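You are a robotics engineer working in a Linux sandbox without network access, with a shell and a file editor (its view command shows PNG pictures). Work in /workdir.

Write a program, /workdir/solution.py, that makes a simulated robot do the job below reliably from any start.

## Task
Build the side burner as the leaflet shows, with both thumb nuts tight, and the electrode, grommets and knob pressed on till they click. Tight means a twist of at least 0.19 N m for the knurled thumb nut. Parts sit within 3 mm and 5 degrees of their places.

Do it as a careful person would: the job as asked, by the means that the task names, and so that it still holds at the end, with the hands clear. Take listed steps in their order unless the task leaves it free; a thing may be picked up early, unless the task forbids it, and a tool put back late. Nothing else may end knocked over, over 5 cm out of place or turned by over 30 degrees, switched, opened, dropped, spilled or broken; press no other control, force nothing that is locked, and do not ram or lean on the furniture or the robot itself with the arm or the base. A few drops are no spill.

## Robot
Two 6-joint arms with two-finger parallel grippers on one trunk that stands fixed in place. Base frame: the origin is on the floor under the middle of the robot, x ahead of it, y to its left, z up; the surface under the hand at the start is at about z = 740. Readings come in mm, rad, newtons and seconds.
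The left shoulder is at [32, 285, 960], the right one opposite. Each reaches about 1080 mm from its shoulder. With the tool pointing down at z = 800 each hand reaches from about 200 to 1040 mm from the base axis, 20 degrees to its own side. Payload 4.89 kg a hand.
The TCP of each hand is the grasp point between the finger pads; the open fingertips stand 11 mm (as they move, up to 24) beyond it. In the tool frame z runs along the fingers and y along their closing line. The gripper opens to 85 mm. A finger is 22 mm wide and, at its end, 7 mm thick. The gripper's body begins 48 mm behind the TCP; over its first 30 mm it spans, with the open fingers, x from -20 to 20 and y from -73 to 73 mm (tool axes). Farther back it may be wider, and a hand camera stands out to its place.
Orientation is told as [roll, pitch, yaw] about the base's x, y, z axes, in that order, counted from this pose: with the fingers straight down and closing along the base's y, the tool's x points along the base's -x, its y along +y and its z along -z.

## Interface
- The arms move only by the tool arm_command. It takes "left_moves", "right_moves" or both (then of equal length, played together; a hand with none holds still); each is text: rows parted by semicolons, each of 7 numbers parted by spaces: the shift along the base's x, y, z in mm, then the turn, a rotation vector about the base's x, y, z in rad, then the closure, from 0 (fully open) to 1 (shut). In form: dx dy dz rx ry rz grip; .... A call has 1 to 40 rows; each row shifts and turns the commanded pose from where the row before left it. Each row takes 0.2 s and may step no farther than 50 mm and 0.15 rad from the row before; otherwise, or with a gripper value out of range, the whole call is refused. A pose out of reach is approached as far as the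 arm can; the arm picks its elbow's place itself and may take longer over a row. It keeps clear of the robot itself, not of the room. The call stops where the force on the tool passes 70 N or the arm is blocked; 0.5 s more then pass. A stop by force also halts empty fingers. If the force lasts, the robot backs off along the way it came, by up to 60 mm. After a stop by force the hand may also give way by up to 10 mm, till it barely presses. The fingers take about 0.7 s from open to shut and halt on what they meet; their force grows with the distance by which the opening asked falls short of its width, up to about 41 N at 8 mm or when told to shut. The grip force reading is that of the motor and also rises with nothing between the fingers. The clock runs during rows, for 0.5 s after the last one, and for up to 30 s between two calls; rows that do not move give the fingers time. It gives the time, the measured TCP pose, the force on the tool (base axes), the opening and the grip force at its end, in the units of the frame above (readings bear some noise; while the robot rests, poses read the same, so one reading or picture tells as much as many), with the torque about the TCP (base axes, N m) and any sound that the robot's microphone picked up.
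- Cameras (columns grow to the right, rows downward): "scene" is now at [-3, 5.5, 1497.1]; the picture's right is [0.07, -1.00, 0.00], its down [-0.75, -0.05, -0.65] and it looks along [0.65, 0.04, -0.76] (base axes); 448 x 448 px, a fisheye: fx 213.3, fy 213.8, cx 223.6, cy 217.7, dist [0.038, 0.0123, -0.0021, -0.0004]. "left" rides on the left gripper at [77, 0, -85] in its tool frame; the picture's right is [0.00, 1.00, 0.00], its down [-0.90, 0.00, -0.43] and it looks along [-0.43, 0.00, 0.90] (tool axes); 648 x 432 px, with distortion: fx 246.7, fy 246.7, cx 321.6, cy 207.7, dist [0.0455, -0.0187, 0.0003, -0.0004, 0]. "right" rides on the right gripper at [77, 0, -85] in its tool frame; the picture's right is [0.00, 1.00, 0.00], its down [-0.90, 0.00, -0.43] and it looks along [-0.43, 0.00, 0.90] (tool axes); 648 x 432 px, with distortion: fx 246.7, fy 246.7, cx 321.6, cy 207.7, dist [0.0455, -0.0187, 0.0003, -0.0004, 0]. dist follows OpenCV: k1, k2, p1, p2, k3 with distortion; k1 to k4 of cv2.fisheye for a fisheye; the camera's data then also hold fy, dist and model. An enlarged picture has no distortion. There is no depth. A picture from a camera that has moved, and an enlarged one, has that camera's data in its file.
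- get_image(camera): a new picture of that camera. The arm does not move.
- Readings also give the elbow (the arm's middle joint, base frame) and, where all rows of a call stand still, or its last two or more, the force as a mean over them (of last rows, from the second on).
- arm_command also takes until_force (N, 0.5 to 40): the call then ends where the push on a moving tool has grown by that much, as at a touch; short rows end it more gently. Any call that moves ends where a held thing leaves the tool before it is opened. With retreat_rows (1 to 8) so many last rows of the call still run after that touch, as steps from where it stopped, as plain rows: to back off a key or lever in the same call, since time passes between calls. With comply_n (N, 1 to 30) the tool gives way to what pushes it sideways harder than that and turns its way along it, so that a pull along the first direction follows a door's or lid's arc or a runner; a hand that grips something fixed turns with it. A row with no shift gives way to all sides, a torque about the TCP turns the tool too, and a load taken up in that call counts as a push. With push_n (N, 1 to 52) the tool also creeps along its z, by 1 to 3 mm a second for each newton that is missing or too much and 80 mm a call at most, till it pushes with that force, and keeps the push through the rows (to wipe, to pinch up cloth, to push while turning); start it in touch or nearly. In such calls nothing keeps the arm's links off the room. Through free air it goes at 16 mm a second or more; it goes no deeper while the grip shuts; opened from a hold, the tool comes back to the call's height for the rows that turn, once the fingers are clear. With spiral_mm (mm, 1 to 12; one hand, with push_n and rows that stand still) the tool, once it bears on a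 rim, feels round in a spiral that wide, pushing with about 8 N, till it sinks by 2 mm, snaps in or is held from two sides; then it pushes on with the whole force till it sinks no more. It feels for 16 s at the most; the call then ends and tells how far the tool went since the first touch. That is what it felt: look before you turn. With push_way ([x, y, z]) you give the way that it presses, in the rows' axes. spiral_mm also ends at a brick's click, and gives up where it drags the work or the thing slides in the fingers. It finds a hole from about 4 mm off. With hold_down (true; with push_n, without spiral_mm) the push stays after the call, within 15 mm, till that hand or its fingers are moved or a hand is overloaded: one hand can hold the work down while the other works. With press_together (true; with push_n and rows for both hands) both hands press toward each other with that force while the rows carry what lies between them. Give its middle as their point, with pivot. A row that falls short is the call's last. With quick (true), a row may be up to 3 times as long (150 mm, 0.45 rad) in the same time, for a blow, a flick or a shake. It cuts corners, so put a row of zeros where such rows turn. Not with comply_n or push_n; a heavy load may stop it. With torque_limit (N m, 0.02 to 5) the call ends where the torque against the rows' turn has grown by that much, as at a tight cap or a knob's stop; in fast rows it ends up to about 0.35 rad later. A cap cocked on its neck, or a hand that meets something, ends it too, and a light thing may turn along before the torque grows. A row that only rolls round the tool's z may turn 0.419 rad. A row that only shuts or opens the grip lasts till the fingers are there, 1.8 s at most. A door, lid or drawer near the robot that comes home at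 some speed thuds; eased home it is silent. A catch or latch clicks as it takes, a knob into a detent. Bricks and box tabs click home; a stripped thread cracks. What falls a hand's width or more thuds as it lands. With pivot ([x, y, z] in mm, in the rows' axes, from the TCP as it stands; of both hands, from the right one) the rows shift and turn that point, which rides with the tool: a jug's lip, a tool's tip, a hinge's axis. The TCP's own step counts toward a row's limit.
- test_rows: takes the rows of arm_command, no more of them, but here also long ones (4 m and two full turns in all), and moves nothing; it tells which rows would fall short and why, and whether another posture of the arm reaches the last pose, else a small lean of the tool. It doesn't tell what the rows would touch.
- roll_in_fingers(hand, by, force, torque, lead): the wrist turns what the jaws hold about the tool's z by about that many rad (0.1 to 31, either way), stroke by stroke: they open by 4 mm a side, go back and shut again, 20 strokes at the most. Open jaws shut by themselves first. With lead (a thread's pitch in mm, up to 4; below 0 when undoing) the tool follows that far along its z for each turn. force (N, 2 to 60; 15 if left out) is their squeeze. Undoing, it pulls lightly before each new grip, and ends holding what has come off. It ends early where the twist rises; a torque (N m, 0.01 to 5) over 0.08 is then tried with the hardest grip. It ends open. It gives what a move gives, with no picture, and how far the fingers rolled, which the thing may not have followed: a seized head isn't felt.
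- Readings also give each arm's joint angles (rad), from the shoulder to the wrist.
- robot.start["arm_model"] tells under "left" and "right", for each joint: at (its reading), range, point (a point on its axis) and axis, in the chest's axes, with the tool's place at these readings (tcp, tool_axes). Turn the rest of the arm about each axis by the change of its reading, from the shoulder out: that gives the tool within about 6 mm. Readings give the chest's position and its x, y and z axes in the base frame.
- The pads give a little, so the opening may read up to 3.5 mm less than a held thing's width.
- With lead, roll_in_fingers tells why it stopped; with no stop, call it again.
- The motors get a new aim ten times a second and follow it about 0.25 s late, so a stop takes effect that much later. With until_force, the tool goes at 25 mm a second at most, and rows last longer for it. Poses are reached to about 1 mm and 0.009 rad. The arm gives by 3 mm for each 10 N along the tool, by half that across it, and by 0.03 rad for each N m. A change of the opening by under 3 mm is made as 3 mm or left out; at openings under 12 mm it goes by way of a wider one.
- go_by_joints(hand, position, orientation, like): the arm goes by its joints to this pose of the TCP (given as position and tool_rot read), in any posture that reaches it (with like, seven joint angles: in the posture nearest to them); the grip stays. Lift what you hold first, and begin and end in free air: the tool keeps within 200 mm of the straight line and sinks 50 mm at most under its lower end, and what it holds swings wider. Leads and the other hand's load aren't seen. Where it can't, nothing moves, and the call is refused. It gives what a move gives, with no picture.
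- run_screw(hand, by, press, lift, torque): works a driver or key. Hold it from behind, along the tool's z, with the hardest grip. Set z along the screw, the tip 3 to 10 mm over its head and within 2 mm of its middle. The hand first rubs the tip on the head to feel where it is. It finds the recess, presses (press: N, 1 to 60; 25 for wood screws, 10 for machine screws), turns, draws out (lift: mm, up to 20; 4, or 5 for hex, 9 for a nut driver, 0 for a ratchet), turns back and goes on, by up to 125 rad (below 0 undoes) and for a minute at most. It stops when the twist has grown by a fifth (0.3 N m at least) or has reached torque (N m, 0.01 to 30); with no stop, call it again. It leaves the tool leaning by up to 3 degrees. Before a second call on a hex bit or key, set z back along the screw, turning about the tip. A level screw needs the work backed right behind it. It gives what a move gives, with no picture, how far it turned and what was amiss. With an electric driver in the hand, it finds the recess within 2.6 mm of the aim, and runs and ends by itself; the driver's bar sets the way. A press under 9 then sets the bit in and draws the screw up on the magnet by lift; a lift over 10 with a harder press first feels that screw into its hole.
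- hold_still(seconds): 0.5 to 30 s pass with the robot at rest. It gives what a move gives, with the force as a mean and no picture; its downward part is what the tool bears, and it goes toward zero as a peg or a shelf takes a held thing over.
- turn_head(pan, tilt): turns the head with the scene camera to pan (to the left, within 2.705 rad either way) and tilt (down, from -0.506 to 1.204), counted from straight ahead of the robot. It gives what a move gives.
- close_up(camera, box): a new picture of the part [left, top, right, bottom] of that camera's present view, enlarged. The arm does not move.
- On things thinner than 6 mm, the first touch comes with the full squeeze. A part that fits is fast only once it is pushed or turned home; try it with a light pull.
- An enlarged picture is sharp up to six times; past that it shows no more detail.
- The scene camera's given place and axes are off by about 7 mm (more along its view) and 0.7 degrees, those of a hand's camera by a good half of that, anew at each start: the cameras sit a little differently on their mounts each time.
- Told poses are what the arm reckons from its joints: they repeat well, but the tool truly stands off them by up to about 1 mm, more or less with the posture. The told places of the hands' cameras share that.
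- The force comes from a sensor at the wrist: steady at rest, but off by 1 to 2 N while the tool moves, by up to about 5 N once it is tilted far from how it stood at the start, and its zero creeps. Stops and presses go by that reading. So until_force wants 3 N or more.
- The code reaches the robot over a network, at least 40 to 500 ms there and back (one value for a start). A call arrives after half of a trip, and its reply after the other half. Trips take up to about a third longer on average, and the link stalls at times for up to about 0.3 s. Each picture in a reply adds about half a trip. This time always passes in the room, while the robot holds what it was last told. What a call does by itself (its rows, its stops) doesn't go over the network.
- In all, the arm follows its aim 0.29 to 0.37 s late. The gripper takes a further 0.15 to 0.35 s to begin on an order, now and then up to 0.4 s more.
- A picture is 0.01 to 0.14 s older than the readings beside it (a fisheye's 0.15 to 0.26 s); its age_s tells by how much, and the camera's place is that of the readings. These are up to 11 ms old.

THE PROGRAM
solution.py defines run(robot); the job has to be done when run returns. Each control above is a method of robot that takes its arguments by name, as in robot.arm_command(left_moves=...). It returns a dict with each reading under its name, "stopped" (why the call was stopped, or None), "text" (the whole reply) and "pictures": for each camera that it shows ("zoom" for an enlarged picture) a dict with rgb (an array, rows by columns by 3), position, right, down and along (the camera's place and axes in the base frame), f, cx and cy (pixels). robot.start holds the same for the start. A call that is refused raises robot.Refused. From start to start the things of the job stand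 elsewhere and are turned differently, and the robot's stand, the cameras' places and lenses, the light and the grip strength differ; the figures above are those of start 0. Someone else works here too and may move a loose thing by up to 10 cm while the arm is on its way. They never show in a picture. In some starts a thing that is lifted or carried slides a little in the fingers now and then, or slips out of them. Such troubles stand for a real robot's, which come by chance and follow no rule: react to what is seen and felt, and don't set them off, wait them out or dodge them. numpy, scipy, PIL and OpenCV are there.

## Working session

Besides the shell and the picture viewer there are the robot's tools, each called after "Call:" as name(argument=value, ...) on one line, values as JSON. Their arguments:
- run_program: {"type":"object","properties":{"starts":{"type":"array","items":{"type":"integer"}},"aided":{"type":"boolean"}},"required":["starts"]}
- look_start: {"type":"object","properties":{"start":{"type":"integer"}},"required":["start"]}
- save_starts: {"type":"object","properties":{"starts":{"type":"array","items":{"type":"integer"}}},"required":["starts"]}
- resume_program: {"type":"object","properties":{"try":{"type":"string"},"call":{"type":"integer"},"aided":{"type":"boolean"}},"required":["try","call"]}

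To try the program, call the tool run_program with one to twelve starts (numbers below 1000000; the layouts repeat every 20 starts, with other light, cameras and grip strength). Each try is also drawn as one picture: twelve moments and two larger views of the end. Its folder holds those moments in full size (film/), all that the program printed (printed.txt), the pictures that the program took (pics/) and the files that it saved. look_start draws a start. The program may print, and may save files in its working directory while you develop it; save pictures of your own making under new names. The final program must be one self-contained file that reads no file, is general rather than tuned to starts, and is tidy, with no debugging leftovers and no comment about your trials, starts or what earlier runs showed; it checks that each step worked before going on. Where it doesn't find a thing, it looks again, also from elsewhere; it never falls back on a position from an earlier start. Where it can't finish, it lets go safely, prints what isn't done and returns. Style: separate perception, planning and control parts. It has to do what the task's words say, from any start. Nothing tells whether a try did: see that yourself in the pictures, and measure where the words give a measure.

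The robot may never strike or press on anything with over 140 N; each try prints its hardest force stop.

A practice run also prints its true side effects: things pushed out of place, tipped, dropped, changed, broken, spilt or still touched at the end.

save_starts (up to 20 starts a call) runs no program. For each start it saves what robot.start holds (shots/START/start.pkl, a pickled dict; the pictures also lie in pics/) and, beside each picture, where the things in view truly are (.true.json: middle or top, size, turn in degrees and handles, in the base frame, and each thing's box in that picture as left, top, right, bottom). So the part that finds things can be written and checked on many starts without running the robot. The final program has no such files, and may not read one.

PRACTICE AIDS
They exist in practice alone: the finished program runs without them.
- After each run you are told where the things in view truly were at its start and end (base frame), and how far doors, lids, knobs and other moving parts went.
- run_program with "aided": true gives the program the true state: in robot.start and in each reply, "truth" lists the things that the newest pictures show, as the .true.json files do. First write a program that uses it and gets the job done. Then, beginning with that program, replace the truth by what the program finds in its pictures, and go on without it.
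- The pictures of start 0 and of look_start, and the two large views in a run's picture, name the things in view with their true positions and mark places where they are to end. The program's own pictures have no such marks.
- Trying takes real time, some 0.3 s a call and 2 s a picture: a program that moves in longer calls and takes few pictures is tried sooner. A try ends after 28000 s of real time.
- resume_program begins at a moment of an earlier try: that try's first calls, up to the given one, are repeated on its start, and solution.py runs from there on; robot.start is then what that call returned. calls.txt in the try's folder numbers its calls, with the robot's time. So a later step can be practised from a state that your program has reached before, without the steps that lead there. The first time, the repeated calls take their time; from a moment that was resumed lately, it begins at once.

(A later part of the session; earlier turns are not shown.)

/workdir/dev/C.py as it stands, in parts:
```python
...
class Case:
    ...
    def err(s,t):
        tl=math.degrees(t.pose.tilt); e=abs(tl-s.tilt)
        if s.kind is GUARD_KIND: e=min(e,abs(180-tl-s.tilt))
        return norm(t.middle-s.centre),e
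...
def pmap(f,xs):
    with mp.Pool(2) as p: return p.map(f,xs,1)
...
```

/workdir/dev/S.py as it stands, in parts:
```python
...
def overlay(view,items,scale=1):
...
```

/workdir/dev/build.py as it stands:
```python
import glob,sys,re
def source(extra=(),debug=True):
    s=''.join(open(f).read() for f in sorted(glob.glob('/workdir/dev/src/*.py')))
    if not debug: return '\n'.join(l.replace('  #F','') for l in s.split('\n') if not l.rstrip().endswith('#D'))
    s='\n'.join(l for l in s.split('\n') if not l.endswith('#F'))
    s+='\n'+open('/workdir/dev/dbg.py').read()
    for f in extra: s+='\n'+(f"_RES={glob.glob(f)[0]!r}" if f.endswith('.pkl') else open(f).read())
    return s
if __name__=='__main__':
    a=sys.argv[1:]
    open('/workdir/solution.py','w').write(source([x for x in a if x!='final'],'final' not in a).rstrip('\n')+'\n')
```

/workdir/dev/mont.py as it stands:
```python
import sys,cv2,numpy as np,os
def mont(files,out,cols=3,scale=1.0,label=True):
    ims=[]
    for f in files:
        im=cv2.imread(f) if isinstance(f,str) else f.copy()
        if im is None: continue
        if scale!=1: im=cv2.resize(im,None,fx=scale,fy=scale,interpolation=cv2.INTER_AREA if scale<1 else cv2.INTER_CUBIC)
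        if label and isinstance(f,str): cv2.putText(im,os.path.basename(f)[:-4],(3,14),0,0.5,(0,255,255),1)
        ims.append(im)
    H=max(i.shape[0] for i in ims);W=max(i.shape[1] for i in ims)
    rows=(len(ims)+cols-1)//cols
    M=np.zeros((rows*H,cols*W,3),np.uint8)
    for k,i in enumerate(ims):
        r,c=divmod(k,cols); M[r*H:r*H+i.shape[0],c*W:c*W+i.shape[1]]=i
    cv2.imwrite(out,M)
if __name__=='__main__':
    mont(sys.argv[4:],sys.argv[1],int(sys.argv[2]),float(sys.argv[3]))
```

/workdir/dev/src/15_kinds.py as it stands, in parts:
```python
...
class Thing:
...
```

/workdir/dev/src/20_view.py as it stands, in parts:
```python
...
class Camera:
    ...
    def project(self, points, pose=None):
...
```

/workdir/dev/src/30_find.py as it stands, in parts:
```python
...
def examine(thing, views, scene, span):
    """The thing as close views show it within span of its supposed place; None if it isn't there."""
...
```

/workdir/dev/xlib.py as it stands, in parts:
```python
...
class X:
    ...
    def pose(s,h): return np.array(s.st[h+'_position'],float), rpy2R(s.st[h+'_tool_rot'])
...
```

```bash
cd /workdir/dev; python build.py; ls /workdir/runs | tail -8; W=170 ./rg 024_start411 780 960 'TROUBLE|studied|transfer|INJECT|touched|built|pop|snap|scene'
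```

```text
023_start317
023_start318
024_start401
024_start405
024_start409
024_start411
024_start413
024_start418
c786 v326 INJECT pop
c787 v326 touched l d [-0.2 -0.1 1.2] r [0.0 0.0 0.0] F [0.2 -0.8 -5.3] w 6 g [29.6]
c789 v326 TROUBLE a push fit has come loose
c799 v329 studied l electrode [665.8 27.7 800.9] moved [-0.6 0.2 -0.1] tilt 0 yaw 0 s 0.7 TRUE [0.2 0.3 0.1] 0 -164 (781 821)
c799 v329 == transfer electrode left cost 8.4 grasp [657.8 29.8 818.4] (-0.2 [-0.0 -0.2 0]) put [658.1 27.6 818.5] (-0.0 [-0.0 -0.2 0]) seat
c810 v330    ~ arm_ until_force=5 heard: pop | stopped in row 3 (left hand): FORCE
c814 v331 built l electrode [666.4 27.5 801] moved [0 0 0] tilt 0 yaw 14.3 s 1 TRUE [-0.4 0.5 1] 0 -163 (782 822)
c818 v333 studied l electrode [665.8 27.8 801.7] moved [-0.6 0.2 0.7] tilt 0 yaw 0 s 0.7 TRUE [0.2 0.2 0.3] 0 -163 (782 822)
c818 v333 == transfer electrode left cost 8.4 grasp [657.8 29.9 819.2] (-0.2 [-0.0 -0.2 0]) put [658.1 27.6 818.5] (-0.0 [-0.0 -0.2 0]) seat
c824 v334    ~ arm_ push_n=18 heard: snap
c828 v335 built l electrode [666.4 27.5 801] moved [0 0 0] tilt 0 yaw 14.3 s 1 TRUE [-0.4 0.5 -0.0] 0 -163 (781 821)
c832 v337 studied l grommet [779 -44.2 791.1] moved [-0.6 -0.3 -1.4] tilt 0 yaw 0 s 1.2 TRUE [-0.0 0.2 1.9] 0 97 (783 802)
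c837 v339 studied r grommet [779.3 -43.2 794.1] moved [0.3 1 3.1] tilt 0 yaw 0 s 1.0 TRUE [-0.3 -0.8 -1.1] 0 97 (783 802)
c837 v339 == transfer grommet right cost 4.2 grasp [779.3 -43.2 817.9] (0.5 [0 0 -0]) put [779.6 -43.9 816.3] (0.5 [0 0 0]) seat
c852 v341 built r grommet [779.6 -43.9 792.5] moved [0 0 0] tilt 0 yaw -0.7 s 1 TRUE [-0.6 -0.1 0.5] 0 97 (783 802)
c856 v343 studied r grommet [639.6 -41.1 794.3] moved [-0.0 1.1 1.7] tilt 0 yaw 0 s 1.0 TRUE [-0.6 0.1 -1.3] 0 91 (783 802)
c856 v343 == transfer grommet right cost 3.6 grasp [639.6 -41.1 818] (0.5 [0 0 -0]) put [639.6 -42.2 816.3] (0.5 [0 0 0]) seat
c871 v345 built r grommet [639.6 -42.2 792.5] moved [0 0 0] tilt 0 yaw -0.7 s 1 TRUE [-0.6 1.2 0.5] 0 97 (783 802)
c876 v347 studied l grommet [641.2 98.1 791.6] moved [-0.0 0.3 -0.9] tilt 0 yaw 0 s 1.2 TRUE [0.8 0.9 1.4] 0 117 (783 802)
c876 v347 == transfer grommet left cost 6.7 grasp [636.4 96.8 815.4] (0.2 [0 0 -0]) put [636.9 95.4 816.3] (0.5 [0 0 0]) seat
c891 v349 built l grommet [641.3 97.8 792.5] moved [0 0 0] tilt 0 yaw 14.3 s 1 TRUE [0.7 1.2 0.5] 0 119 (783 802)
c895 v351 studied l grommet [780.4 96.4 799.5] moved [-0.8 0.3 7] tilt 180 yaw 90 s 0.6 TRUE [1.6 -0.4 -6.5] 0 90 (783 802)
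c899 v353 studied l pan support [740.1 169.3 789.4] moved [-0.2 1.3 -0.2] tilt 20.6 yaw -5.4 s 0.9 TRUE [-0.0 0.7 1.6] 21 174 (739 844)
c899 v353 == transfer pan support left cost 7.5 grasp [714.3 161.8 834.2] (0.7 [-0.2 -0.1 0]) put [493.9 386.4 836.5] (0.1 [-0.3 0.0 0]) table
c913 v357 studied l grommet [781 95.9 799.5] moved [0.5 -0.5 0] tilt 180 yaw 90 s 0.9 TRUE [1 0.0 -6.5] 0 90 (783 802)
c913 v357 == transfer grommet left cost 38.4 grasp [786.1 114.8 813.6] (1.3 [-1 0.3 0]) put [433 -27.8 768.6] (-1.0 [-0.5 -0.3 0]) table
c917 v358    ~ arm_ heard: pop
c927 v361 studied l electrode [665.9 27.8 800.9] moved [-0.5 0.3 -0.1] tilt 0 yaw 0 s 0.7 TRUE [0.1 0.2 0.1] 0 -163 (781 821)
c927 v361 == transfer electrode left cost 8.4 grasp [657.8 29.9 818.3] (-0.2 [-0.0 -0.2 0]) put [658.1 27.6 818.5] (-0.0 [-0.0 -0.2 0]) seat
c938 v362    ~ arm_ until_force=5 heard: pop | stopped in row 4 (left hand): FORCE
c942 v363 built l electrode [666.4 27.5 801] moved [0 0 0] tilt 0 yaw 14.3 s 1 TRUE [-0.4 0.5 1] 0 -161 (782 822)
c946 v365 studied l electrode [666 27.7 801.6] moved [-0.5 0.2 0.6] tilt 0 yaw 0 s 0.7 TRUE [0.0 0.3 0.4] 0 -161 (782 822)
c946 v365 == transfer electrode left cost 8.4 grasp [657.9 29.8 819.1] (-0.2 [-0.0 -0.2 0]) put [658.1 27.6 818.5] (-0.0 [-0.0 -0.2 0]) seat
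c952 v366    ~ arm_ push_n=18 heard: snap
c956 v367 built l electrode [666.4 27.5 801] moved [0 0 0] tilt 0 yaw 14.3 s 1 TRUE [-0.4 0.5 -0.0] 0 -161 (781 821)
c960 v369 studied l grommet [779 -44.1 791.2] moved [-0.6 -0.2 -1.3] tilt 0 yaw 0 s 1.2 TRUE [0.0 1.1 1.8] 0 97 (783 802)
```

```bash
cd /workdir/dev; cat u9.py; cat C.py; cat mkcases.py; cat S.py; ls cases | wc -l
```

```text
from C import *
import S
def one(f):
    c=Case(f); sc=c.scene; t0=time.time(); log=[]
    S.dbg2=lambda *a:log.append(a)
    sc.others=[t for t in sc.others if t in c.others]
    if 'built' in f: sc.filled=[s for s in sc.filled if not(s.kind is c.kind and norm(sc.pan.pose(s.pose.p)-c.centre)<30)]
    rng=np.random.default_rng(abs(hash(c.name))%1000 if 0 else len(f))
    th=Thing(c.kind,c.pose.shifted(rng.normal(0,2,3)) if c.pose and c.kind.sameness else Pose(c.centre+rng.normal(0,2,3)-c.kind.middle))
    sc.others.append(th)
    if not c.close: return None
    r=examine(th,c.close[:2],sc,10)
    return c.tag,c.kind.name,r and (*c.err(r),r.score),r and c.pose and (norm(r.middle-c.pose(c.kind.middle)),norm(r.pose.axis-c.pose.axis),abs(wrap(r.pose.yaw-c.pose.yaw,2*math.pi/c.kind.sameness)) if c.kind.sameness else 0),time.time()-t0,log[-1][1]
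if __name__=='__main__':
    a=sys.argv[1:]; fs=files(a[0])[::int(a[1])]
    if a[2:]: fs=[f for f in fs if any(x in f for x in a[2:])]
    R=[r for r in pmap(one,fs) if r]; pickle.dump(R,open('/tmp/r9.pkl','wb'))
    for tag,k,e,d,t,l in R:
        if not e or e[0]>3.5 or e[1]>5 or e[2]<0.5 or (d and (d[0]>0.9 or d[1]>0.04 or d[2]>0.02)): print(tag,e and np.round(e,2),d and np.round(d,2),l[:3])
    for k in sorted({r[1] for r in R}):
        q=[r for r in R if r[1]==k and r[2]]; print(f'{k:12}',len(q),'score',np.percentile([r[2][2] for r in q],[0,10,50]).round(2),'t',np.mean([r[4] for r in q]).round(1))
from S import *
import sys, multiprocessing as mp
cv2.setNumThreads(1)
def mkview(x):
    side,pic,op,mp_,mR,tt=x; pic=dict(pic); pic['rgb']=cv2.imdecode(pic['rgb'],1); return View(pic,op,Pose(mp_,mR),tt)
class Case:
    def __init__(s,f):
        f=f if f.endswith('.pkl') else _g.glob(f'/workdir/dev/cases/*{f}.pkl')[0]
        d=s.d=pickle.load(open(f,'rb')); s.name=f.split('/')[-1][:-4]; s.kind=_KINDS[d['kind']]; s.scene=_scene_of(d['state'])
        s.centre=vec(*d['truth']['centre']); s.tilt=d['truth']['tilt']; s.close=[mkview(x) for x in d['close']]
        s.pose=Pose(*d['pose']) if 'pose' in d else None
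        s.others=[t for t in s.scene.around() if not(t.kind is s.kind and norm(t.middle-s.centre)<15)]
        s.tag=f"{s.name.split('_',1)[1]} {s.kind.name.split()[-1][:4]} z{s.centre[2]:.0f} T{s.tilt:.0f}"
    @property
    def survey(s): return [mkview(x) for x in s.d['survey']]
    def err(s,t):
        tl=math.degrees(t.pose.tilt); e=abs(tl-s.tilt)
        if s.kind is GUARD_KIND: e=min(e,abs(180-tl-s.tilt))
        return norm(t.middle-s.centre),e
def files(p): return sorted(_g.glob(f'/workdir/dev/cases/{p}*.pkl'))
def pmap(f,xs):
    with mp.Pool(2) as p: return p.map(f,xs,1)
__all__=[k for k in list(globals()) if not k.startswith('__')]
from S import *
import sys,ast,os
def allviews(d):
    f=open(d+'/views.pkl','rb'); out=[]
    while True:
        try: out.append(pickle.load(f))
        except EOFError: return out
for d in sorted(sum([_g.glob(f'/workdir/runs/{a}*') for a in sys.argv[1:]],[])):
    name=d.split('/')[-1].replace('_start','-'); V=allviews(d); L=open(d+'/dbg.txt').read().split('\n'); cp=None; prevc=0
    for i,l in enumerate(L):
        m=re.match(r'c(\d+) v(\d+) t\d+ (.*)',l)
        if not m: continue
        c,v,rest=int(m[1]),int(m[2]),m[3]
        if rest=='checkpoint': cp=pickle.load(open(f'{d}/state_{c}.pkl','rb')); cp.pop('start'); sc_line=None
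        if rest.startswith('INJECT'): at=[float(x) for x in re.findall(r'-?[\d.]+',rest.split(' at ')[1])]
        def truth_near(kn,p,vs):
            c=[t for x in vs for t in (x[6] or []) if t['name'].endswith(kn.split()[-1])]
            return min(c,key=lambda t:norm(vec(*p)-t['centre'])) if c else None
        def panok():
            t=[t for x in V[max(0,v-20):v] for t in (x[6] or []) if t['name'].endswith(' pan')]
            return not t or norm(Pose(*cp['pan'])(vec(-10.5,-20,-17))-t[-1]['centre'])<5
        m=re.match(r'LOST (.*) survey (\d+) (\d+) (\d+) truth \((\S+) (\S+) (\S+)\) (\S+) (\S+)',rest)
        if m and panok():
            a,b,e=int(m[2]),int(m[3]),int(m[4]); t=dict(centre=[float(m[k]) for k in (5,6,7)],tilt=float(m[8]),yaw=float(m[9]))
            pickle.dump(dict(kind=m[1],survey=[x[:6] for x in V[a:b]],close=[x[:6] for x in V[b:e]],state=cp,truth=t,at=at),open(f'cases/drop_{name}_{c}.pkl','wb'))
        m=re.match(r'\s*@ (studied|built) (\S+) (.*)',rest)
        if m and cp and panok():
            kn=m[2].replace('_',' '); x=[float(a) for a in m[3].split()]; pose=Pose(x[:3],turn(x[3:])); vs=V[v-(2 if m[1]=='studied' else 1):v]
            t=truth_near(kn,pose(_KINDS[kn].middle),vs)
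            if t: pickle.dump(dict(kind=kn,close=[x[:6] for x in vs],state=cp,truth={k:t[k] for k in('centre','tilt','yaw')},pose=(pose.p,pose.R)),open(f'cases/{m[1]}_{name}_{c}.pkl','wb'))
import glob as _g
for _f in sorted(_g.glob('/workdir/dev/src/*.py'))+['/workdir/dev/dbg.py']: exec(compile(open(_f).read(),_f,'exec'))
VERBOSE=False
def dbg(*a):
    if VERBOSE: print(*map(_fmt,a))
dbg2=dbg
import pickle, json, time
from mont import mont
np.set_printoptions(precision=3,suppress=True,linewidth=200)
def overlay(view,items,scale=1):
    im=cv2.resize(view.rgb[...,::-1].copy(),None,fx=scale,fy=scale,interpolation=cv2.INTER_CUBIC)
    for shape,pose in items:
        pts,_=shape.edges(pose.local(view.eye)); w=pose(pts)
        if len(w)==0: continue
        hid=view.behind_fingers(w)
        for (u,v),h in zip((view.project(w)+.5)*scale-.5,hid):
            if -5<u<5000 and -5<v<5000: cv2.circle(im,(int(round(u*16)),int(round(v*16))),12,(255,0,255) if h else (0,255,255),-1,cv2.LINE_AA,4)
    return im
def load(run):
    log=pickle.load(open(f'/workdir/runs/{run}/log.pkl','rb')); out=[]
    for tag,side,pic,op,mp,mR in log:
        v=View(pic,op,Pose(mp,mR),None); v.tag=tag; v.side=side; v.opening=op; out.append(v)
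    return out
def rundir(run): return sorted(_g.glob(f'/workdir/runs/{run}*'))[-1]
def views_of(run,idx):
    f=open(rundir(run)+'/views.pkl','rb'); out={}; k=0
    while k<=max(idx):
        try: side,pic,op,mp,mR,tt,truth,n=pickle.load(f)
        except EOFError: break
        if k in idx:
            pic['rgb']=cv2.imdecode(pic['rgb'],1); v=View(pic,op,Pose(mp,mR),tt); v.side=side; v.truth=truth; v.opening=op; out[k]=v
        k+=1
    return [out[k] for k in idx if k in out]
def truths(run): return pickle.load(open(f'/workdir/runs/{run}/truth.pkl','rb'))
def runof(k): return sorted(p.split('/')[-1] for p in _g.glob(f'/workdir/runs/01[234]_start{k}'))[-1]
__all__=[k for k in list(globals()) if not k.startswith('__')]
830
```

```bash
cd /workdir/dev; python mkcases.py 024; ls cases | grep 024 | wc -l; grep -h 'NONE\|LOST' ../runs/024_start4{01,09,11,13,05,18}/dbg.txt | cut -c1-170 | awk '{$3="";print}' | sed 's/\.\([ )]\)/\1/g' | head -90
```

```text
91
c133 v59  LOST thumb nut survey 36 56 59 truth (453 -191 747) 0 -82 (740 755) found True
c223 v94  studied electrode NONE at [532.1 -93.5 795.9] TRUE ((531 -94 796) 90 -102) yaw 78.155
c227 v96  studied electrode NONE at [532.1 -93.5 795.9] TRUE ((531 -94 796) 90 -102) yaw 78.155
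c233 v99  LOST electrode survey 76 96 99 truth (531 -94 796) 90 -102 (790 802) found False
c271 v117  studied electrode NONE at [531.9 -93.5 795.9] TRUE ((531 -94 796) 90 -102) yaw 78.644
c275 v119  studied electrode NONE at [531.9 -93.5 795.9] TRUE ((531 -94 796) 90 -102) yaw 78.644
c313 v137  studied electrode NONE at [531.0 -93.6 795.9] TRUE ((531 -94 796) 90 -102) yaw 78.252
c317 v139  studied electrode NONE at [531.0 -93.6 795.9] TRUE ((531 -94 796) 90 -102) yaw 78.252
c321 v141  studied electrode NONE at [803.8 49.5 745.9] TRUE ((531 -94 796) 90 -102) yaw -3.973
c325 v143  studied electrode NONE at [803.8 49.5 745.9] TRUE ((531 -94 796) 90 -102) yaw -3.973
c329 v145  studied electrode NONE at [783.6 -142.6 745.9] TRUE ((531 -94 796) 90 -102) yaw -5.628
c333 v147  studied electrode NONE at [783.6 -142.6 745.9] TRUE ((531 -94 796) 90 -102) yaw -5.628
c371 v165  studied electrode NONE at [532.1 -93.8 795.9] TRUE ((531 -94 796) 90 -102) yaw 78.619
c375 v167  studied electrode NONE at [532.1 -93.8 795.9] TRUE ((531 -94 796) 90 -102) yaw 78.619
c413 v185  studied electrode NONE at [531.9 -93.4 795.9] TRUE ((531 -94 796) 90 -102) yaw 78.838
c417 v187  studied electrode NONE at [531.9 -93.4 795.9] TRUE ((531 -94 796) 90 -102) yaw 78.838
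c421 v189  studied electrode NONE at [760.7 -423.5 760.0] TRUE None yaw 0.
c425 v191  studied electrode NONE at [760.7 -423.5 760.0] TRUE None yaw 0.
c463 v209  studied electrode NONE at [531.3 -93.7 795.9] TRUE ((531 -94 796) 90 -102) yaw 78.402
c467 v211  studied electrode NONE at [531.3 -93.7 795.9] TRUE ((531 -94 796) 90 -102) yaw 78.402
c471 v213  studied electrode NONE at [783.6 -140.7 745.9] TRUE ((531 -94 796) 90 -102) yaw -5.989
c475 v215  studied electrode NONE at [783.6 -140.7 745.9] TRUE ((531 -94 796) 90 -102) yaw -5.989
c513 v233  studied electrode NONE at [532.1 -93.7 795.9] TRUE ((531 -94 796) 90 -102) yaw 78.446
c517 v235  studied electrode NONE at [532.1 -93.7 795.9] TRUE ((531 -94 796) 90 -102) yaw 78.446
c555 v253  studied electrode NONE at [531.7 -93.5 795.9] TRUE ((531 -94 796) 90 -102) yaw 78.716
c559 v255  studied electrode NONE at [531.7 -93.5 795.9] TRUE ((531 -94 796) 90 -102) yaw 78.716
c597 v273  studied electrode NONE at [531.6 -93.6 795.9] TRUE ((531 -94 796) 90 -102) yaw 78.635
c601 v275  studied electrode NONE at [531.6 -93.6 795.9] TRUE ((531 -94 796) 90 -102) yaw 78.635
c639 v293  studied electrode NONE at [531.9 -93.5 795.9] TRUE ((531 -94 796) 90 -102) yaw 78.66
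c643 v295  studied electrode NONE at [531.9 -93.5 795.9] TRUE ((531 -94 796) 90 -102) yaw 78.66
c681 v313  studied electrode NONE at [531.8 -93.6 795.9] TRUE ((531 -94 796) 90 -102) yaw 78.822
c685 v315  studied electrode NONE at [531.8 -93.6 795.9] TRUE ((531 -94 796) 90 -102) yaw 78.822
c723 v333  studied electrode NONE at [531.6 -93.8 795.9] TRUE ((531 -94 796) 90 -102) yaw 78.694
c727 v335  studied electrode NONE at [531.6 -93.8 795.9] TRUE ((531 -94 796) 90 -102) yaw 78.694
c731 v337  studied electrode NONE at [803.4 43.7 745.9] TRUE ((531 -94 796) 90 -102) yaw -3.428
c735 v339  studied electrode NONE at [803.4 43.7 745.9] TRUE ((531 -94 796) 90 -102) yaw -3.428
c773 v357  studied electrode NONE at [531.9 -93.5 795.9] TRUE ((531 -94 796) 90 -102) yaw 78.7
c777 v359  studied electrode NONE at [531.9 -93.5 795.9] TRUE ((531 -94 796) 90 -102) yaw 78.7
c815 v377  studied electrode NONE at [531.7 -93.5 795.9] TRUE ((531 -94 796) 90 -102) yaw 78.521
c819 v379  studied electrode NONE at [531.7 -93.5 795.9] TRUE ((531 -94 796) 90 -102) yaw 78.521
c857 v397  studied electrode NONE at [531.7 -93.8 795.9] TRUE ((531 -94 796) 90 -102) yaw 78.601
c861 v399  studied electrode NONE at [531.7 -93.8 795.9] TRUE ((531 -94 796) 90 -102) yaw 78.601
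c865 v401  studied electrode NONE at [789.8 -82.4 746.0] TRUE ((531 -94 796) 90 -102) yaw -10.44
c869 v403  studied electrode NONE at [789.8 -82.4 746.0] TRUE ((531 -94 796) 90 -102) yaw -10.44
c111 v50  LOST burner base survey 29 47 50 truth (676 233 751) 0 0 (740 762) found True
c271 v111  studied thumb nut NONE at [468.1 31.1 811.4] TRUE ((603 -517 747) 0 38) yaw 44.579
c275 v113  studied thumb nut NONE at [468.1 31.1 811.4] TRUE ((603 -517 747) 0 38) yaw 44.579
c281 v116  LOST thumb nut survey 93 113 116 truth (642 5 807) 0 -9 (800 815) found False
c554 v228  studied thumb nut NONE at [608.7 -411.0 761.5] TRUE ((597 -341 761) 0 169) yaw 0.
c558 v230  studied thumb nut NONE at [608.7 -411.0 761.5] TRUE ((597 -341 761) 0 169) yaw 0.
c111 v50  LOST burner base survey 29 47 50 truth (571 272 751) 0 -47 (740 762) found True
c247 v102  LOST grommet survey 81 99 102 truth (778 -45 797) 31 110 (782 811) found True
c331 v135  LOST grommet survey 114 132 135 truth (805 -295 749) 0 71 (740 759) found True
c409 v166  LOST grommet survey 145 163 166 truth (556 -116 749) 0 142 (740 759) found True
c487 v197  LOST grommet survey 176 194 197 truth (503 -343 749) 0 105 (740 759) found True
c693 v281  studied pan support NONE at [743.1 177.8 792.6] TRUE ((741 169 791) 21 174) yaw 78.124
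c697 v283  studied pan support NONE at [743.1 177.8 792.6] TRUE ((741 169 791) 21 174) yaw 78.124
c703 v286  LOST pan support survey 263 283 286 truth (741 169 791) 21 174 (739 844) found False
c1134 v424  held wind guard NONE at [756.0 -33.7 850.7] TRUE ((758 -35 855) 3 179) yaw 89.164
c1264 v476  studied knob NONE at [529.3 -290.7 759.9] TRUE ((529 -292 759) 90 177) yaw -3.367
c1278 v483  LOST knob survey 458 480 483 truth (529 -292 759) 90 177 (736 783) found True
c1282 v485  studied knob NONE at [529.8 -291.8 759.9] TRUE ((529 -292 759) 90 177) yaw -92.657
c1290 v489  studied knob NONE at [529.6 -292.1 759.9] TRUE ((529 -292 759) 90 177) yaw -94.016
c1328 v507  studied knob NONE at [532.3 -291.8 759.9] TRUE ((529 -292 759) 90 177) yaw -2.009
c1336 v511  studied knob NONE at [529.8 -292.1 759.9] TRUE ((529 -292 759) 90 177) yaw -94.618
c1378 v531  studied knob NONE at [529.4 -291.8 759.9] TRUE ((529 -292 759) 90 177) yaw -94.29
c1386 v535  studied knob NONE at [529.4 -291.9 759.9] TRUE ((529 -292 759) 90 177) yaw -92.598
c1424 v553  studied knob NONE at [529.8 -290.5 759.9] TRUE ((529 -292 759) 90 177) yaw -2.808
c1432 v557  studied knob NONE at [529.6 -291.8 759.9] TRUE ((529 -292 759) 90 177) yaw -93.451
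c1474 v577  studied knob NONE at [529.5 -291.8 759.9] TRUE ((529 -292 759) 90 177) yaw -92.818
c115 v52  LOST burner base survey 29 49 52 truth (561 17 807) 9 -13 (784 830) found True
c136 v61  studied thumb nut NONE at [1075.9 -270.4 752.1] TRUE ((725 -333 752) 56 159) yaw -2.382
c140 v63  studied thumb nut NONE at [1075.9 -270.4 752.1] TRUE ((725 -333 752) 56 159) yaw -2.382
c274 v118  LOST thumb nut survey 97 115 118 truth (656 -522 761) 0 113 (754 769) found True
c350 v149  LOST electrode survey 128 146 149 truth (769 -558 746) 90 -166 (740 752) found True
c514 v208  LOST flame ring survey 187 205 208 truth (589 211 749) 0 17 (740 758) found True
c641 v260  LOST wind guard survey 239 257 260 truth (861 -491 767) 0 -173 (740 795) found True
c110 v50  LOST burner base survey 29 47 50 truth (589 531 751) 0 126 (740 762) found True
c222 v94  LOST thumb nut survey 73 91 94 truth (544 -163 747) 180 121 (740 755) found True
c458 v175  LOST grommet survey 154 172 175 truth (631 -430 749) 0 40 (740 759) found True
c791 v280  LOST wind guard survey 259 277 280 truth (857 -324 767) 0 -90 (740 795) found True
c866 v311  LOST knob survey 290 308 311 truth (935 -265 753) 0 97 (740 767) found True
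c149 v64  LOST thumb nut survey 43 61 64 truth (569 -489 747) 0 87 (740 755) found True
c163 v69  studied thumb nut NONE at [569.4 -488.3 747.5] TRUE ((581 -587 747) 0 86) yaw 0.
c167 v71  studied thumb nut NONE at [569.4 -488.3 747.5] TRUE ((581 -587 747) 0 86) yaw 0.
c341 v140  LOST grommet survey 119 137 140 truth (872 -340 749) 0 98 (740 759) found True
c454 v182  LOST grommet survey 161 179 182 truth (597 -343 763) 0 124 (754 773) found True
c532 v213  LOST flame ring survey 192 210 213 truth (619 -6 805) 21 -27 (785 825) found True
c641 v258  LOST wind guard survey 237 255 258 truth (732 -293 767) 0 -102 (740 795) found True
c714 v289  LOST wind guard survey 268 286 289 truth (750 -448 767) 0 -81 (740 795) found TrueTraceback (most recent call last):
  File "/workdir/dev/mkcases.py", line 15, in <module>
    if rest.startswith('INJECT'): at=[float(x) for x in re.findall(r'-?[\d.]+',rest.split(' at ')[1])]
                                                                               ~~~~~~~~~~~~~~~~~~^^^
IndexError: list index out of range
```

```bash
cd /workdir/dev; cat src/20_view.py | sed -n 1,330p
```

```text
# ======================================================================================
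# Perception: cameras and edges
# ======================================================================================

DIRECTIONS = 8
SHINE = np.float32([1, -0.3, 0.3])   # weights of the channels that set bright steel off from the table
COLOURS = ("table", "wood", "red", "brass", "dark", "pale")


def tint(logs):
    """Redness, blueness and brightness from the logarithms of a picture's channels."""
    return np.stack([logs[..., 0] - logs[..., 1], logs[..., 2] - logs[..., 1], logs.mean(-1)], -1)


def colour_maps(relative_tint):
    """How surely (0 to 1) each pixel has each of COLOURS, from its tint against the green table's."""
    def over(values, level, width):
        return np.clip(0.5 + (values - level) / width, 0, 1)

    red, blue, bright = np.moveaxis(relative_tint, -1, 0)
    grey = over(red + 0.5 * blue, 0.1, 0.06) * over(red, 0.05, 0.04) * over(-red, -0.42, 0.1) * over(blue, -0.04, 0.04)
    return {"table": over(-np.abs(red), -0.07, 0.05) * over(-np.abs(blue), -0.09, 0.06),
            "wood": over(red, 0.14, 0.06) * over(-red, -0.4, 0.1) * over(-blue, 0.045, 0.04) * over(blue, -0.27, 0.1),
            "red": over(red, 0.48, 0.16) * over(blue, -0.28, 0.1),
            "brass": over(-blue, 0.32, 0.12) * over(red, 0.15, 0.1),
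            "dark": grey * over(-bright, 0.1, 0.2),
            "pale": grey * over(bright, -0.3, 0.2)}


def pooled(image, grain):
    """The image with grain pixels to a cell."""
    small = cv2.resize(image, None, fx=1 / grain, fy=1 / grain, interpolation=cv2.INTER_AREA)
    return cv2.GaussianBlur(small, (0, 0), 0.6)


def edge_maps(logs, grain):
    """How surely (0 to 1) an edge or a thin line runs through each cell, for each of DIRECTIONS across it."""
    dx, dy = (cv2.Sobel(logs, cv2.CV_32F, k, 1 - k, scale=1 / 8) for k in (1, 0))
    cosine, sine = pooled((dx * dx - dy * dy).sum(-1), grain), pooled((2 * dx * dy).sum(-1), grain)
    energy, across = grain * np.hypot(cosine, sine), np.arctan2(sine, cosine)
    strength = np.minimum(energy / (0.8 * cv2.GaussianBlur(energy, (0, 0), 1.5) + 0.04 ** 2), 1)
    return [strength * np.maximum(np.cos(across - 2 * math.pi * k / DIRECTIONS), 0) for k in range(DIRECTIONS)]


class Camera:
    """The lens of a picture, at a pose of the tool. mount is its true pose in the frame of its told one."""

    def __init__(self, picture, tool, opening, mount):
        self.tool, self.told = tool, tool @ CAMERA_ON_TOOL
        self.pose = self.told @ mount
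        self.focal = vec(picture["f"], picture.get("fy", picture["f"]))
        self.middle = vec(picture["cx"], picture["cy"]) - 0.5
        self.distortion = np.array(picture.get("dist", np.zeros(5)), float)
        self.size = vec(*np.shape(picture["rgb"])[1::-1])
        self.opening, self.fingers = opening, finger_blocks(opening)

    @property
    def eye(self):
        return self.pose.p

    def project(self, points, pose=None):
        local = (pose or self.pose).local(points)
        depth = np.maximum(local[..., 2], 1e-3)
        x, y = np.clip(local[..., 0] / depth, -1.9, 1.9), np.clip(local[..., 1] / depth, -1.3, 1.3)
        k1, k2, p1, p2, k3 = self.distortion
        r2 = x * x + y * y
        stretch = 1 + r2 * (k1 + r2 * (k2 + r2 * k3))
        bent = np.stack([x * stretch + 2 * p1 * x * y + p2 * (r2 + 2 * x * x),
                         y * stretch + p1 * (r2 + 2 * y * y) + 2 * p2 * x * y], -1)
        return np.where(local[..., 2:] > 1, bent * self.focal + self.middle, -1e4)

    def pixel_size(self, points):
        return np.maximum(self.pose.local(points)[..., 2], 1) / self.focal[0]

    def inside(self, pixels, border=2):
        return ((pixels >= border) & (pixels < self.size - 1 - border)).all(-1)

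    def behind_fingers(self, points, margin=1.0):
        local, eye = self.tool.local(points), self.tool.local(self.eye)
        return np.any([block.hides(local, eye, margin) for block in self.fingers], 0)

    def behind(self, things, points):
        """Which of the points the things hide."""
        hidden = np.zeros(len(points), bool)
        way = unit(points - self.eye)
        for thing in things:
            middle = thing.middle - self.eye
            close = middle @ middle - (way @ middle) ** 2 < thing.kind.radius ** 2
            if close.any():
                hidden[close] |= thing.kind.shape.hides(thing.pose.local(points[close]), thing.pose.local(self.eye))
        return hidden

    def shows(self, points, things, border=2):
        return self.inside(self.project(points), border) & ~self.behind_fingers(points) & ~self.behind(things, points)

    def share_shown(self, thing, others):
        """How much (0 to 1) of the thing's edges, as seen from here, is in the picture and not hidden."""
        shape = thing.kind.shape
        points, _ = shape.edges(thing.pose.local(self.eye), max(shape.pitch, thing.kind.radius / 9))
        return float(self.shows(thing.pose(points), others).sum() / max(len(points), 1))


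class View(Camera):
    """One picture of a hand's camera; table_tint is the table's colour in that camera."""

    def __init__(self, picture, opening, mount, table_tint):
        u, _, vt = np.linalg.svd(np.array([picture["right"], picture["down"], picture["along"]], float).T)
        super().__init__(picture, Pose(picture["position"], u @ vt) @ CAMERA_ON_TOOL.inverse(), opening, mount)
        self.rgb = np.asarray(picture["rgb"])[..., :3]
        self.table_tint = table_tint

    @property
    @functools.lru_cache(6)
    def logs(self):
        return np.log(cv2.GaussianBlur(self.rgb.astype(np.float32), (0, 0), 0.8) + 12)

    def colours(self):
        return colour_maps(tint(self.logs) - self.table_tint)

    def free_pixels(self, margin=3.0):
        """A mask of the pixels that the gripper doesn't cover."""
        mask = np.ones(self.rgb.shape[:2], np.uint8)
        for block in self.fingers:
            skin = Block(block.low - margin, block.high + margin).skin(12)
            pixels = self.project(self.tool(skin))
            pixels = pixels[pixels[:, 0] > -1e4]
            cv2.fillConvexPoly(mask, cv2.convexHull(np.round(pixels).astype(np.int32)), 0)
        return mask

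    def sample(self, image, pixels):
        flat = np.asarray(pixels, np.float32).reshape(-1, pixels.shape[-2], 2)
        found = cv2.remap(image, flat, None, cv2.INTER_LINEAR, borderMode=cv2.BORDER_REPLICATE)
        return found.reshape(pixels.shape[:-1] + image.shape[2:])

    @functools.lru_cache(16)
    def cues(self, grain):
        """Maps (-100 to 100) of the edges in each direction and of each colour, with grain pixels to a cell."""
        logs = np.log(pooled(self.rgb.astype(np.float32), grain) + 12)
        maps = [*edge_maps(self.logs, grain), *colour_maps(tint(logs) - self.table_tint).values()]
        return np.pad(np.dstack([np.int8(200 * sure - 100) for sure in maps]), ((1, 1), (1, 1), (0, 0)))


class Plan:
    """A level grid of points, onto which pictures are redrawn as if from straight above."""

    def __init__(self, low, high, z, cell):
        self.low, self.cell, self.z = np.array(low[:2], float), cell, z
        x, y = np.meshgrid(np.arange(low[0], high[0], cell), np.arange(low[1], high[1], cell))
        self.points = np.stack([x, y, np.full_like(x, z)], -1)

    def draw(self, view, image):
        """The redrawn image, and where it holds anything."""
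        pixels = view.project(self.points)
        free = view.sample(view.free_pixels() * np.uint8(255), pixels) > 250
        return view.sample(image, pixels), view.inside(pixels) & free

    def place(self, cells):
        cells = np.asarray(cells, float)
        return np.concatenate([self.low + cells * self.cell, np.full(cells.shape[:-1] + (1,), self.z)], -1)

    def cells(self, points):
        return (np.asarray(points)[..., :2] - self.low) / self.cell


class EdgeMatch:
    """The picture's edges that lie next to a shape's visible edges, within reach mm."""

    def __init__(self, view, shape, pose, reach, others=()):
        points, tangents = shape.edges(pose.local(view.eye))
        world = pose(points)
        keep = view.shows(world, others)
        self.view, self.points, world = view, points[keep], world[keep]
        self.scale = view.pixel_size(world)
        pixels = view.project(world)
        self.normal = unit(view.project(pose(self.points + 0.2 * tangents[keep])) - pixels)[:, ::-1] * (1, -1)
        self.target, self.weight = pixels, np.zeros(len(pixels))
        if len(pixels):
            scale = float(np.median(self.scale))
            self._search(pixels, max(1.5, reach / scale), shape.line_width and shape.line_width / scale)

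    def _colours(self, pixels, offsets):
        across = pixels[:, None] + offsets[:, None] * self.normal[:, None]
        along = (self.normal[:, ::-1] * (1, -1))[:, None]
        return sum(self.view.sample(self.view.logs, across + k * along) for k in (-1.5, 0, 1.5)) / 3

    def _search(self, pixels, reach, line_width):
        step = max(0.5, reach / 24)
        offsets = step * np.arange(-math.ceil(reach / step) - 1, math.ceil(reach / step) + 2)
        if line_width:
            def shine(offset):
                return self._colours(pixels, offsets + offset) @ SHINE
            middle = (shine(-0.3 * line_width) + shine(0) + shine(0.3 * line_width)) / 3
            beside = 0.5 * line_width + 2
            change = 1.5 * np.maximum(middle - np.maximum(shine(-beside), shine(beside)), 0)
        else:
            after, before = (np.exp(self._colours(pixels, offsets + k * step)) for k in (2, -2))
            change = np.linalg.norm((after - before) / np.mean(after + before, 1, keepdims=True) * 2, axis=-1)
        peak = (change[:, 1:-1] >= change[:, :-2]) & (change[:, 1:-1] > change[:, 2:])
        strength = change ** 2 / (change ** 2 + 0.15 ** 2)
        best = 1 + np.argmax(peak * (change ** 0.7 * np.exp(-(offsets / reach) ** 2))[:, 1:-1], 1)
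        rows = np.arange(len(pixels))
        before, here, after = (change[rows, best + k] for k in (-1, 0, 1))
        fraction = np.clip(0.5 * (before - after) / np.minimum(before - 2 * here + after, -1e-9), -1, 1)
        self.target = pixels + (offsets[best] + fraction * step)[:, None] * self.normal
        self.weight = strength[rows, best] * peak[rows, best - 1]

    def gaps(self, pose, camera=None):
        return np.sum((self.view.project(pose(self.points), camera) - self.target) * self.normal, -1) * self.scale


def settle(gaps_of, weight, count, spread, stiffness):
    """The count parameters that close the gaps best, ignoring gaps much wider than spread."""
    values, step = np.zeros(count), 1e-3
    gaps = gaps_of(values)
    slopes = np.stack([(gaps_of(step * one) - gaps) / step for one in np.eye(count)], 1)
    for _ in range(5):
        trust = weight / (1 + ((gaps + slopes @ values) / spread) ** 2) ** 2
        weighted = slopes.T * trust
        values = np.linalg.solve(weighted @ slopes + np.diag(stiffness * np.ones(count)), -weighted @ gaps)
    return values


def freedoms(shifts=(), turns=(), size=20.0):
    """Columns of twists: shifts along and turns about the given axes, the turns scaled to move size by 1 mm."""
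    return np.array([[*axis, 0, 0, 0] for axis in shifts] + [[0, 0, 0, *(axis / size)] for axis in turns]).T


def fit_pose(kind, pose, views, free, reaches=(3, 2, 1.2, 0.8, 0.6), others=(), riders=(), stiffness=0.05):
    """Moves a thing, as free allows, onto the pictures' edges. Gives its pose and how well it fits (0 to 1).

    others may hide it; riders have a kind and a pose in its frame, and move with it.
    """
    support = 0.0
    places = [Pose()] + [rider.pose for rider in riders]
    for reach in reaches:
        members = [Thing(kind, pose)] + [Thing(rider.kind, pose @ rider.pose) for rider in riders]
        matches = [(place, EdgeMatch(view, member.kind.shape, member.pose, reach,
                                     [*others, *(other for other in members if other is not member)]))
                   for view in views for place, member in zip(places, members)]
        weight = np.concatenate([match.weight for _, match in matches])
        if weight.sum() < 4:
            return pose, 0.0

        def gaps_of(values):
            moved = pose.nudged(free @ values, kind.middle)
            return np.concatenate([match.gaps(moved @ place) for place, match in matches])

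        values = settle(gaps_of, weight, free.shape[1], reach * 0.7, stiffness)
        slack = np.maximum(0.35, 0.7 * np.concatenate([match.scale for _, match in matches]))
        support = float(np.mean(weight * np.exp(-0.5 * (gaps_of(values) / slack) ** 2)))
        pose = pose.nudged(free @ values, kind.middle)
    return pose, support


LEVEL = freedoms((EX, EY), (UP,), 80.0)


def spot_pan(view):
    """The pan's rough pose, from the pattern of its dark holes; None where that isn't seen."""
    plan = Plan(view.eye - 520, view.eye + 520, TABLE_Z + PAN_HEIGHT, 1.5)
    bright, valid = plan.draw(view, view.logs.mean(2))
    around = cv2.morphologyEx(bright, cv2.MORPH_CLOSE, cv2.getStructuringElement(cv2.MORPH_ELLIPSE, (21, 21)))
    dark = (around - bright > 0.45) & valid
    _, _, stats, middles = cv2.connectedComponentsWithStats(dark.astype(np.uint8))
    width, height, area = (stats[:, 2:] * (plan.cell, plan.cell, plan.cell ** 2)).T
    spots = plan.place(middles[(area > 20) & (np.maximum(width, height) < 34) & (area > 0.45 * width * height)])
    pattern = np.array([*GROMMET_HOLES, ELECTRODE_HOLE, STEM])
    best, best_score = None, 3.3
    for (i, j), (a, b) in itertools.product(itertools.permutations(range(4), 2), itertools.combinations(spots, 2)):
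        if abs(norm(b - a) / norm(pattern[j] - pattern[i]) - 1) > 0.06:
            continue
        axes = spin(bearing(b - a) - bearing(pattern[j] - pattern[i]))
        pose = Pose((a + b) / 2 - axes @ (pattern[i] + pattern[j]) / 2, axes)
        miss = np.linalg.norm(pose(pattern)[:, None] - spots, axis=-1).min(1)
        hits = np.exp(-0.5 * (miss / 6) ** 2)
        if hits.sum() > best_score and hits[4:].max() > 0.5:
            best, best_score = pose, hits.sum()
    return best


def calibrate(views, pan):
    """Finds the camera's true mount and the pan's pose from views of the bare pan with the hand turned.

    Also gives how well the views then show the pan (0 to 1), each one by itself.
    """
    mount, matches = Pose(), []
    for view in views:
        seen = spot_pan(view)
        own, _ = fit_pose(PAN_KIND, seen if seen and norm(seen.p - pan.p) < 30 else pan, [view], LEVEL, (6, 4))
        own, _ = fit_pose(PAN_KIND, own, [view], freedoms(np.eye(3), np.eye(3), 100.0), (5, 3, 2, 1.2))
        matches.append(EdgeMatch(view, PAN, own, 1.2))
    camera_free, pan_free = freedoms(np.eye(3), np.eye(3), 200.0), freedoms(np.eye(3), (UP,), 100.0)
    for spread in (20, 5, 1, 0.7, 0.5, 0.5):
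        weight = np.concatenate([match.weight for match in matches] + [[20.0]])

        def gaps_of(values):
            moved, pose = mount.nudged(camera_free @ values[:6]), pan.nudged(pan_free @ values[6:])
            height = 0.1 * (pose.p[2] - TABLE_Z - PAN_HEIGHT)
            return np.concatenate([match.gaps(pose, match.view.told @ moved) for match in matches] + [[height]])

        values = settle(gaps_of, weight, 10, spread, 1e-3)
        mount, pan = mount.nudged(camera_free @ values[:6]), pan.nudged(pan_free @ values[6:])
        for view in views:
            view.pose = view.told @ mount
        if spread <= 1:
            matches = [EdgeMatch(view, PAN, pan, 1.0) for view in views]
    return mount, pan, [np.mean(match.weight * np.exp(-0.5 * (match.gaps(pan) / 0.6) ** 2)) for match in matches]
```

```bash
cd /workdir/dev; sed -i "s/if rest.startswith('INJECT'): at=/if rest.startswith('INJECT') and ' at ' in rest: at=/" mkcases.py; python mkcases.py 024; ls cases | grep 024 | wc -l
cat > u11.py <<'E'
from C import *
import S
def one(a):
    f,span=a
    c=Case(f); sc=c.scene; t0=time.time(); log=[]
    S.dbg2=lambda *a:log.append(a)
    sc.others=[t for t in sc.others if t in c.others]
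    th=Thing(c.kind,c.pose); sc.others.append(th)
    r=examine(th,c.close[:2],sc,span)
    return c.tag,np.round(c.pose(c.kind.middle)-c.centre),round(math.degrees(c.pose.tilt)),r and np.round((*c.err(r),r.score),2),log[-1][1]
if __name__=='__main__':
    fs=[(glob_,10) for x in sys.argv[1:] for glob_ in sorted(S._g.glob(f'cases/studied_*{x}.pkl'))]
    for r in pmap(one,fs): print(*r)
E
python u11.py 024-401_223 024-401_227 024-401_271 024-401_321 024-401_325 024-401_329 024-401_333 024-401_471 024-401_865 024-411_693 024-411_697 024-411_895 024-411_913 024-411_1264 024-411_1268 024-411_1282 024-411_1286 024-411_1290 024-411_1328 024-411_1332 024-411_1336 024-409_271 024-409_275 024-413_136
```

```text
366
024-401_223 elec z796 T90 [ 1.  0. -0.] 90 None [(1.57, 0.26, 215), (1.57, 0.25, 212), (1.58, 0.27, 195), (1.57, 0.21, 155), (0.96, -0.17, -128)]
024-401_227 elec z796 T90 [ 1.  0. -0.] 90 None [(1.57, 0.29, 252), (1.61, 0.29, 212), (1.6, 0.27, 204), (1.57, 0.14, 122), (1.01, -0.12, -93)]
024-401_271 elec z796 T90 [ 1.  1. -0.] 90 None [(1.57, 0.25, 211), (1.58, 0.27, 201), (1.58, 0.26, 189), (1.57, 0.14, 119), (0.94, -0.15, -113)]
024-401_321 elec z796 T90 [273. 143. -50.] 90 None [(0.53, -0.07, -8), (1.59, -0.1, -16), (1.99, -0.11, -18), (1.57, -0.11, -19), (2.61, -0.17, -35)]
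024-401_325 elec z796 T90 [273. 143. -50.] 90 None [(0.5, -0.06, -7), (1.05, -0.09, -11), (1.57, -0.1, -14), (1.57, -0.1, -16), (1.57, -0.09, -17)]
024-401_329 elec z796 T90 [253. -49. -50.] 90 None [(0.06, -0.34, -77), (1.94, -0.38, -172), (1.15, -0.45, -189), (0.0, -0.47, -206), (0.48, -0.59, -243)]
024-401_333 elec z796 T90 [253. -49. -50.] 90 None [(0.05, -0.38, -103), (2.58, -0.35, -105), (0.49, -0.42, -127), (0.0, -0.43, -175), (2.58, -0.49, -229)]
024-401_471 elec z796 T90 [253. -47. -50.] 90 None [(0.05, -0.38, -116), (0.0, -0.43, -187), (1.0, -0.5, -199), (0.52, -0.56, -218), (2.64, -0.62, -265)]
024-401_865 elec z796 T90 [259.  12. -50.] 90 None [(1.18, -0.44, -194), (1.89, -0.43, -256), (1.07, -0.54, -301), (0.02, -0.49, -304), (0.48, -0.61, -323)]
024-411_693 supp z791 T21 [2. 9. 2.] 25 None [(0.42, 0.09, 496), (0.42, 0.06, 333), (0.26, -0.04, -201), (0.43, -0.06, -315), (0.39, -0.08, -471)]
024-411_697 supp z791 T21 [2. 9. 2.] 25 None [(0.42, 0.1, 625), (0.42, 0.09, 541), (0.43, -0.07, -405), (0.42, -0.07, -446), (0.38, -0.07, -451)]
024-411_895 grom z793 T0 [-2.  0.  7.] 180 [3.36 0.   0.65] [(0.0, 0.65, 423), (3.14, 0.55, 299), (0.99, 0.43, 282), (0.0, 0.4, 268), (0.4, 0.35, 211)]
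024-411_913 grom z793 T0 [-1. -0.  7.] 180 [  6.59 180.     0.91] [(3.14, 0.91, 1228), (0.0, 1.28, 1224), (0.0, 1.28, 1223), (0.0, 1.28, 1223), (3.11, 0.92, 918)]
024-411_1264 knob z759 T90 [0. 1. 1.] 90 None [(1.57, 0.33, 786), (1.6, 0.37, 750), (1.57, 0.3, 696), (1.6, 0.26, 532), (0.47, -0.02, -33)]
024-411_1268 knob z759 T90 [1. 0. 1.] 90 [1.05 0.   0.5 ] [(1.57, 0.5, 1295), (1.57, 0.49, 1276), (1.56, 0.51, 1166), (1.56, 0.51, 1160), (2.66, -0.02, -22)]
024-411_1282 knob z759 T90 [1. 0. 1.] 90 None [(1.57, 0.42, 985), (1.56, 0.46, 952), (1.58, 0.44, 907), (1.57, 0.38, 900), (0.48, -0.02, -37)]
024-411_1286 knob z759 T90 [ 1. -0.  1.] 90 None [(1.57, 0.39, 1022), (1.58, 0.41, 934), (1.57, 0.36, 930), (1.57, 0.41, 927), (2.65, -0.05, -62)]
024-411_1290 knob z759 T90 [ 1. -0.  1.] 90 None [(1.57, 0.4, 936), (1.57, 0.38, 898), (1.58, 0.37, 766), (1.57, 0.34, 708), (2.6, -0.05, -56)]
024-411_1328 knob z759 T90 [3. 0. 1.] 90 None [(1.57, 0.36, 841), (1.58, 0.4, 827), (1.57, 0.34, 806), (1.59, 0.37, 755), (2.67, -0.06, -68)]
024-411_1332 knob z759 T90 [ 1. -0.  1.] 90 None [(1.57, 0.36, 937), (1.58, 0.4, 921), (1.58, 0.4, 910), (1.57, 0.3, 801), (2.64, -0.05, -63)]
024-411_1336 knob z759 T90 [ 1. -0.  1.] 90 None [(1.57, 0.42, 978), (1.57, 0.4, 951), (1.58, 0.42, 867), (1.58, 0.42, 859), (2.63, -0.05, -60)]
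024-409_271 nut z747 T0 [-135.  548.   64.] 90 None [(1.57, -0.36, -314), (1.57, -0.35, -350), (1.57, -0.44, -420), (1.04, -0.6, -447), (1.01, -0.56, -455)]
024-409_275 nut z747 T0 [-135.  548.   64.] 90 None [(1.04, -0.51, -380), (1.56, -0.43, -383), (1.02, -0.53, -428), (1.03, -0.57, -429), (0.48, -0.55, -430)]
024-413_136 nut z752 T56 [351.  63.   0.] 90 None [(2.13, -0.66, -600), (0.91, -0.67, -607), (0.96, -0.74, -619), (0.98, -0.68, -635), (1.57, -0.75, -639)]
```

```bash
cd /workdir/dev; cat > u12.py <<'E'
from C import *
import S
ims=[]
for x in sys.argv[1:]:
    c=Case(sorted(S._g.glob(f'cases/studied_*{x}.pkl'))[0])
    for v in c.close[:2]:
        p=v.project(c.pose(c.kind.shape.skin)); m=p.mean(0); r=max(np.ptp(p,axis=0).max()*0.75,60)
        im=overlay(v,[(c.kind.shape,c.pose)]); 
        im=cv2.getRectSubPix(im,(int(2*r),int(2*r)),tuple(m)); ims.append(cv2.resize(im,(330,330)))
while len(ims)%4: ims.append(ims[0]*0)
cv2.imwrite('/workdir/pics/m.png',np.vstack([np.hstack(ims[i:i+4]) for i in range(0,len(ims),4)]))
E
python u12.py 024-401_223 024-411_1282 024-411_693 024-411_913
```

```text
(no output)
```

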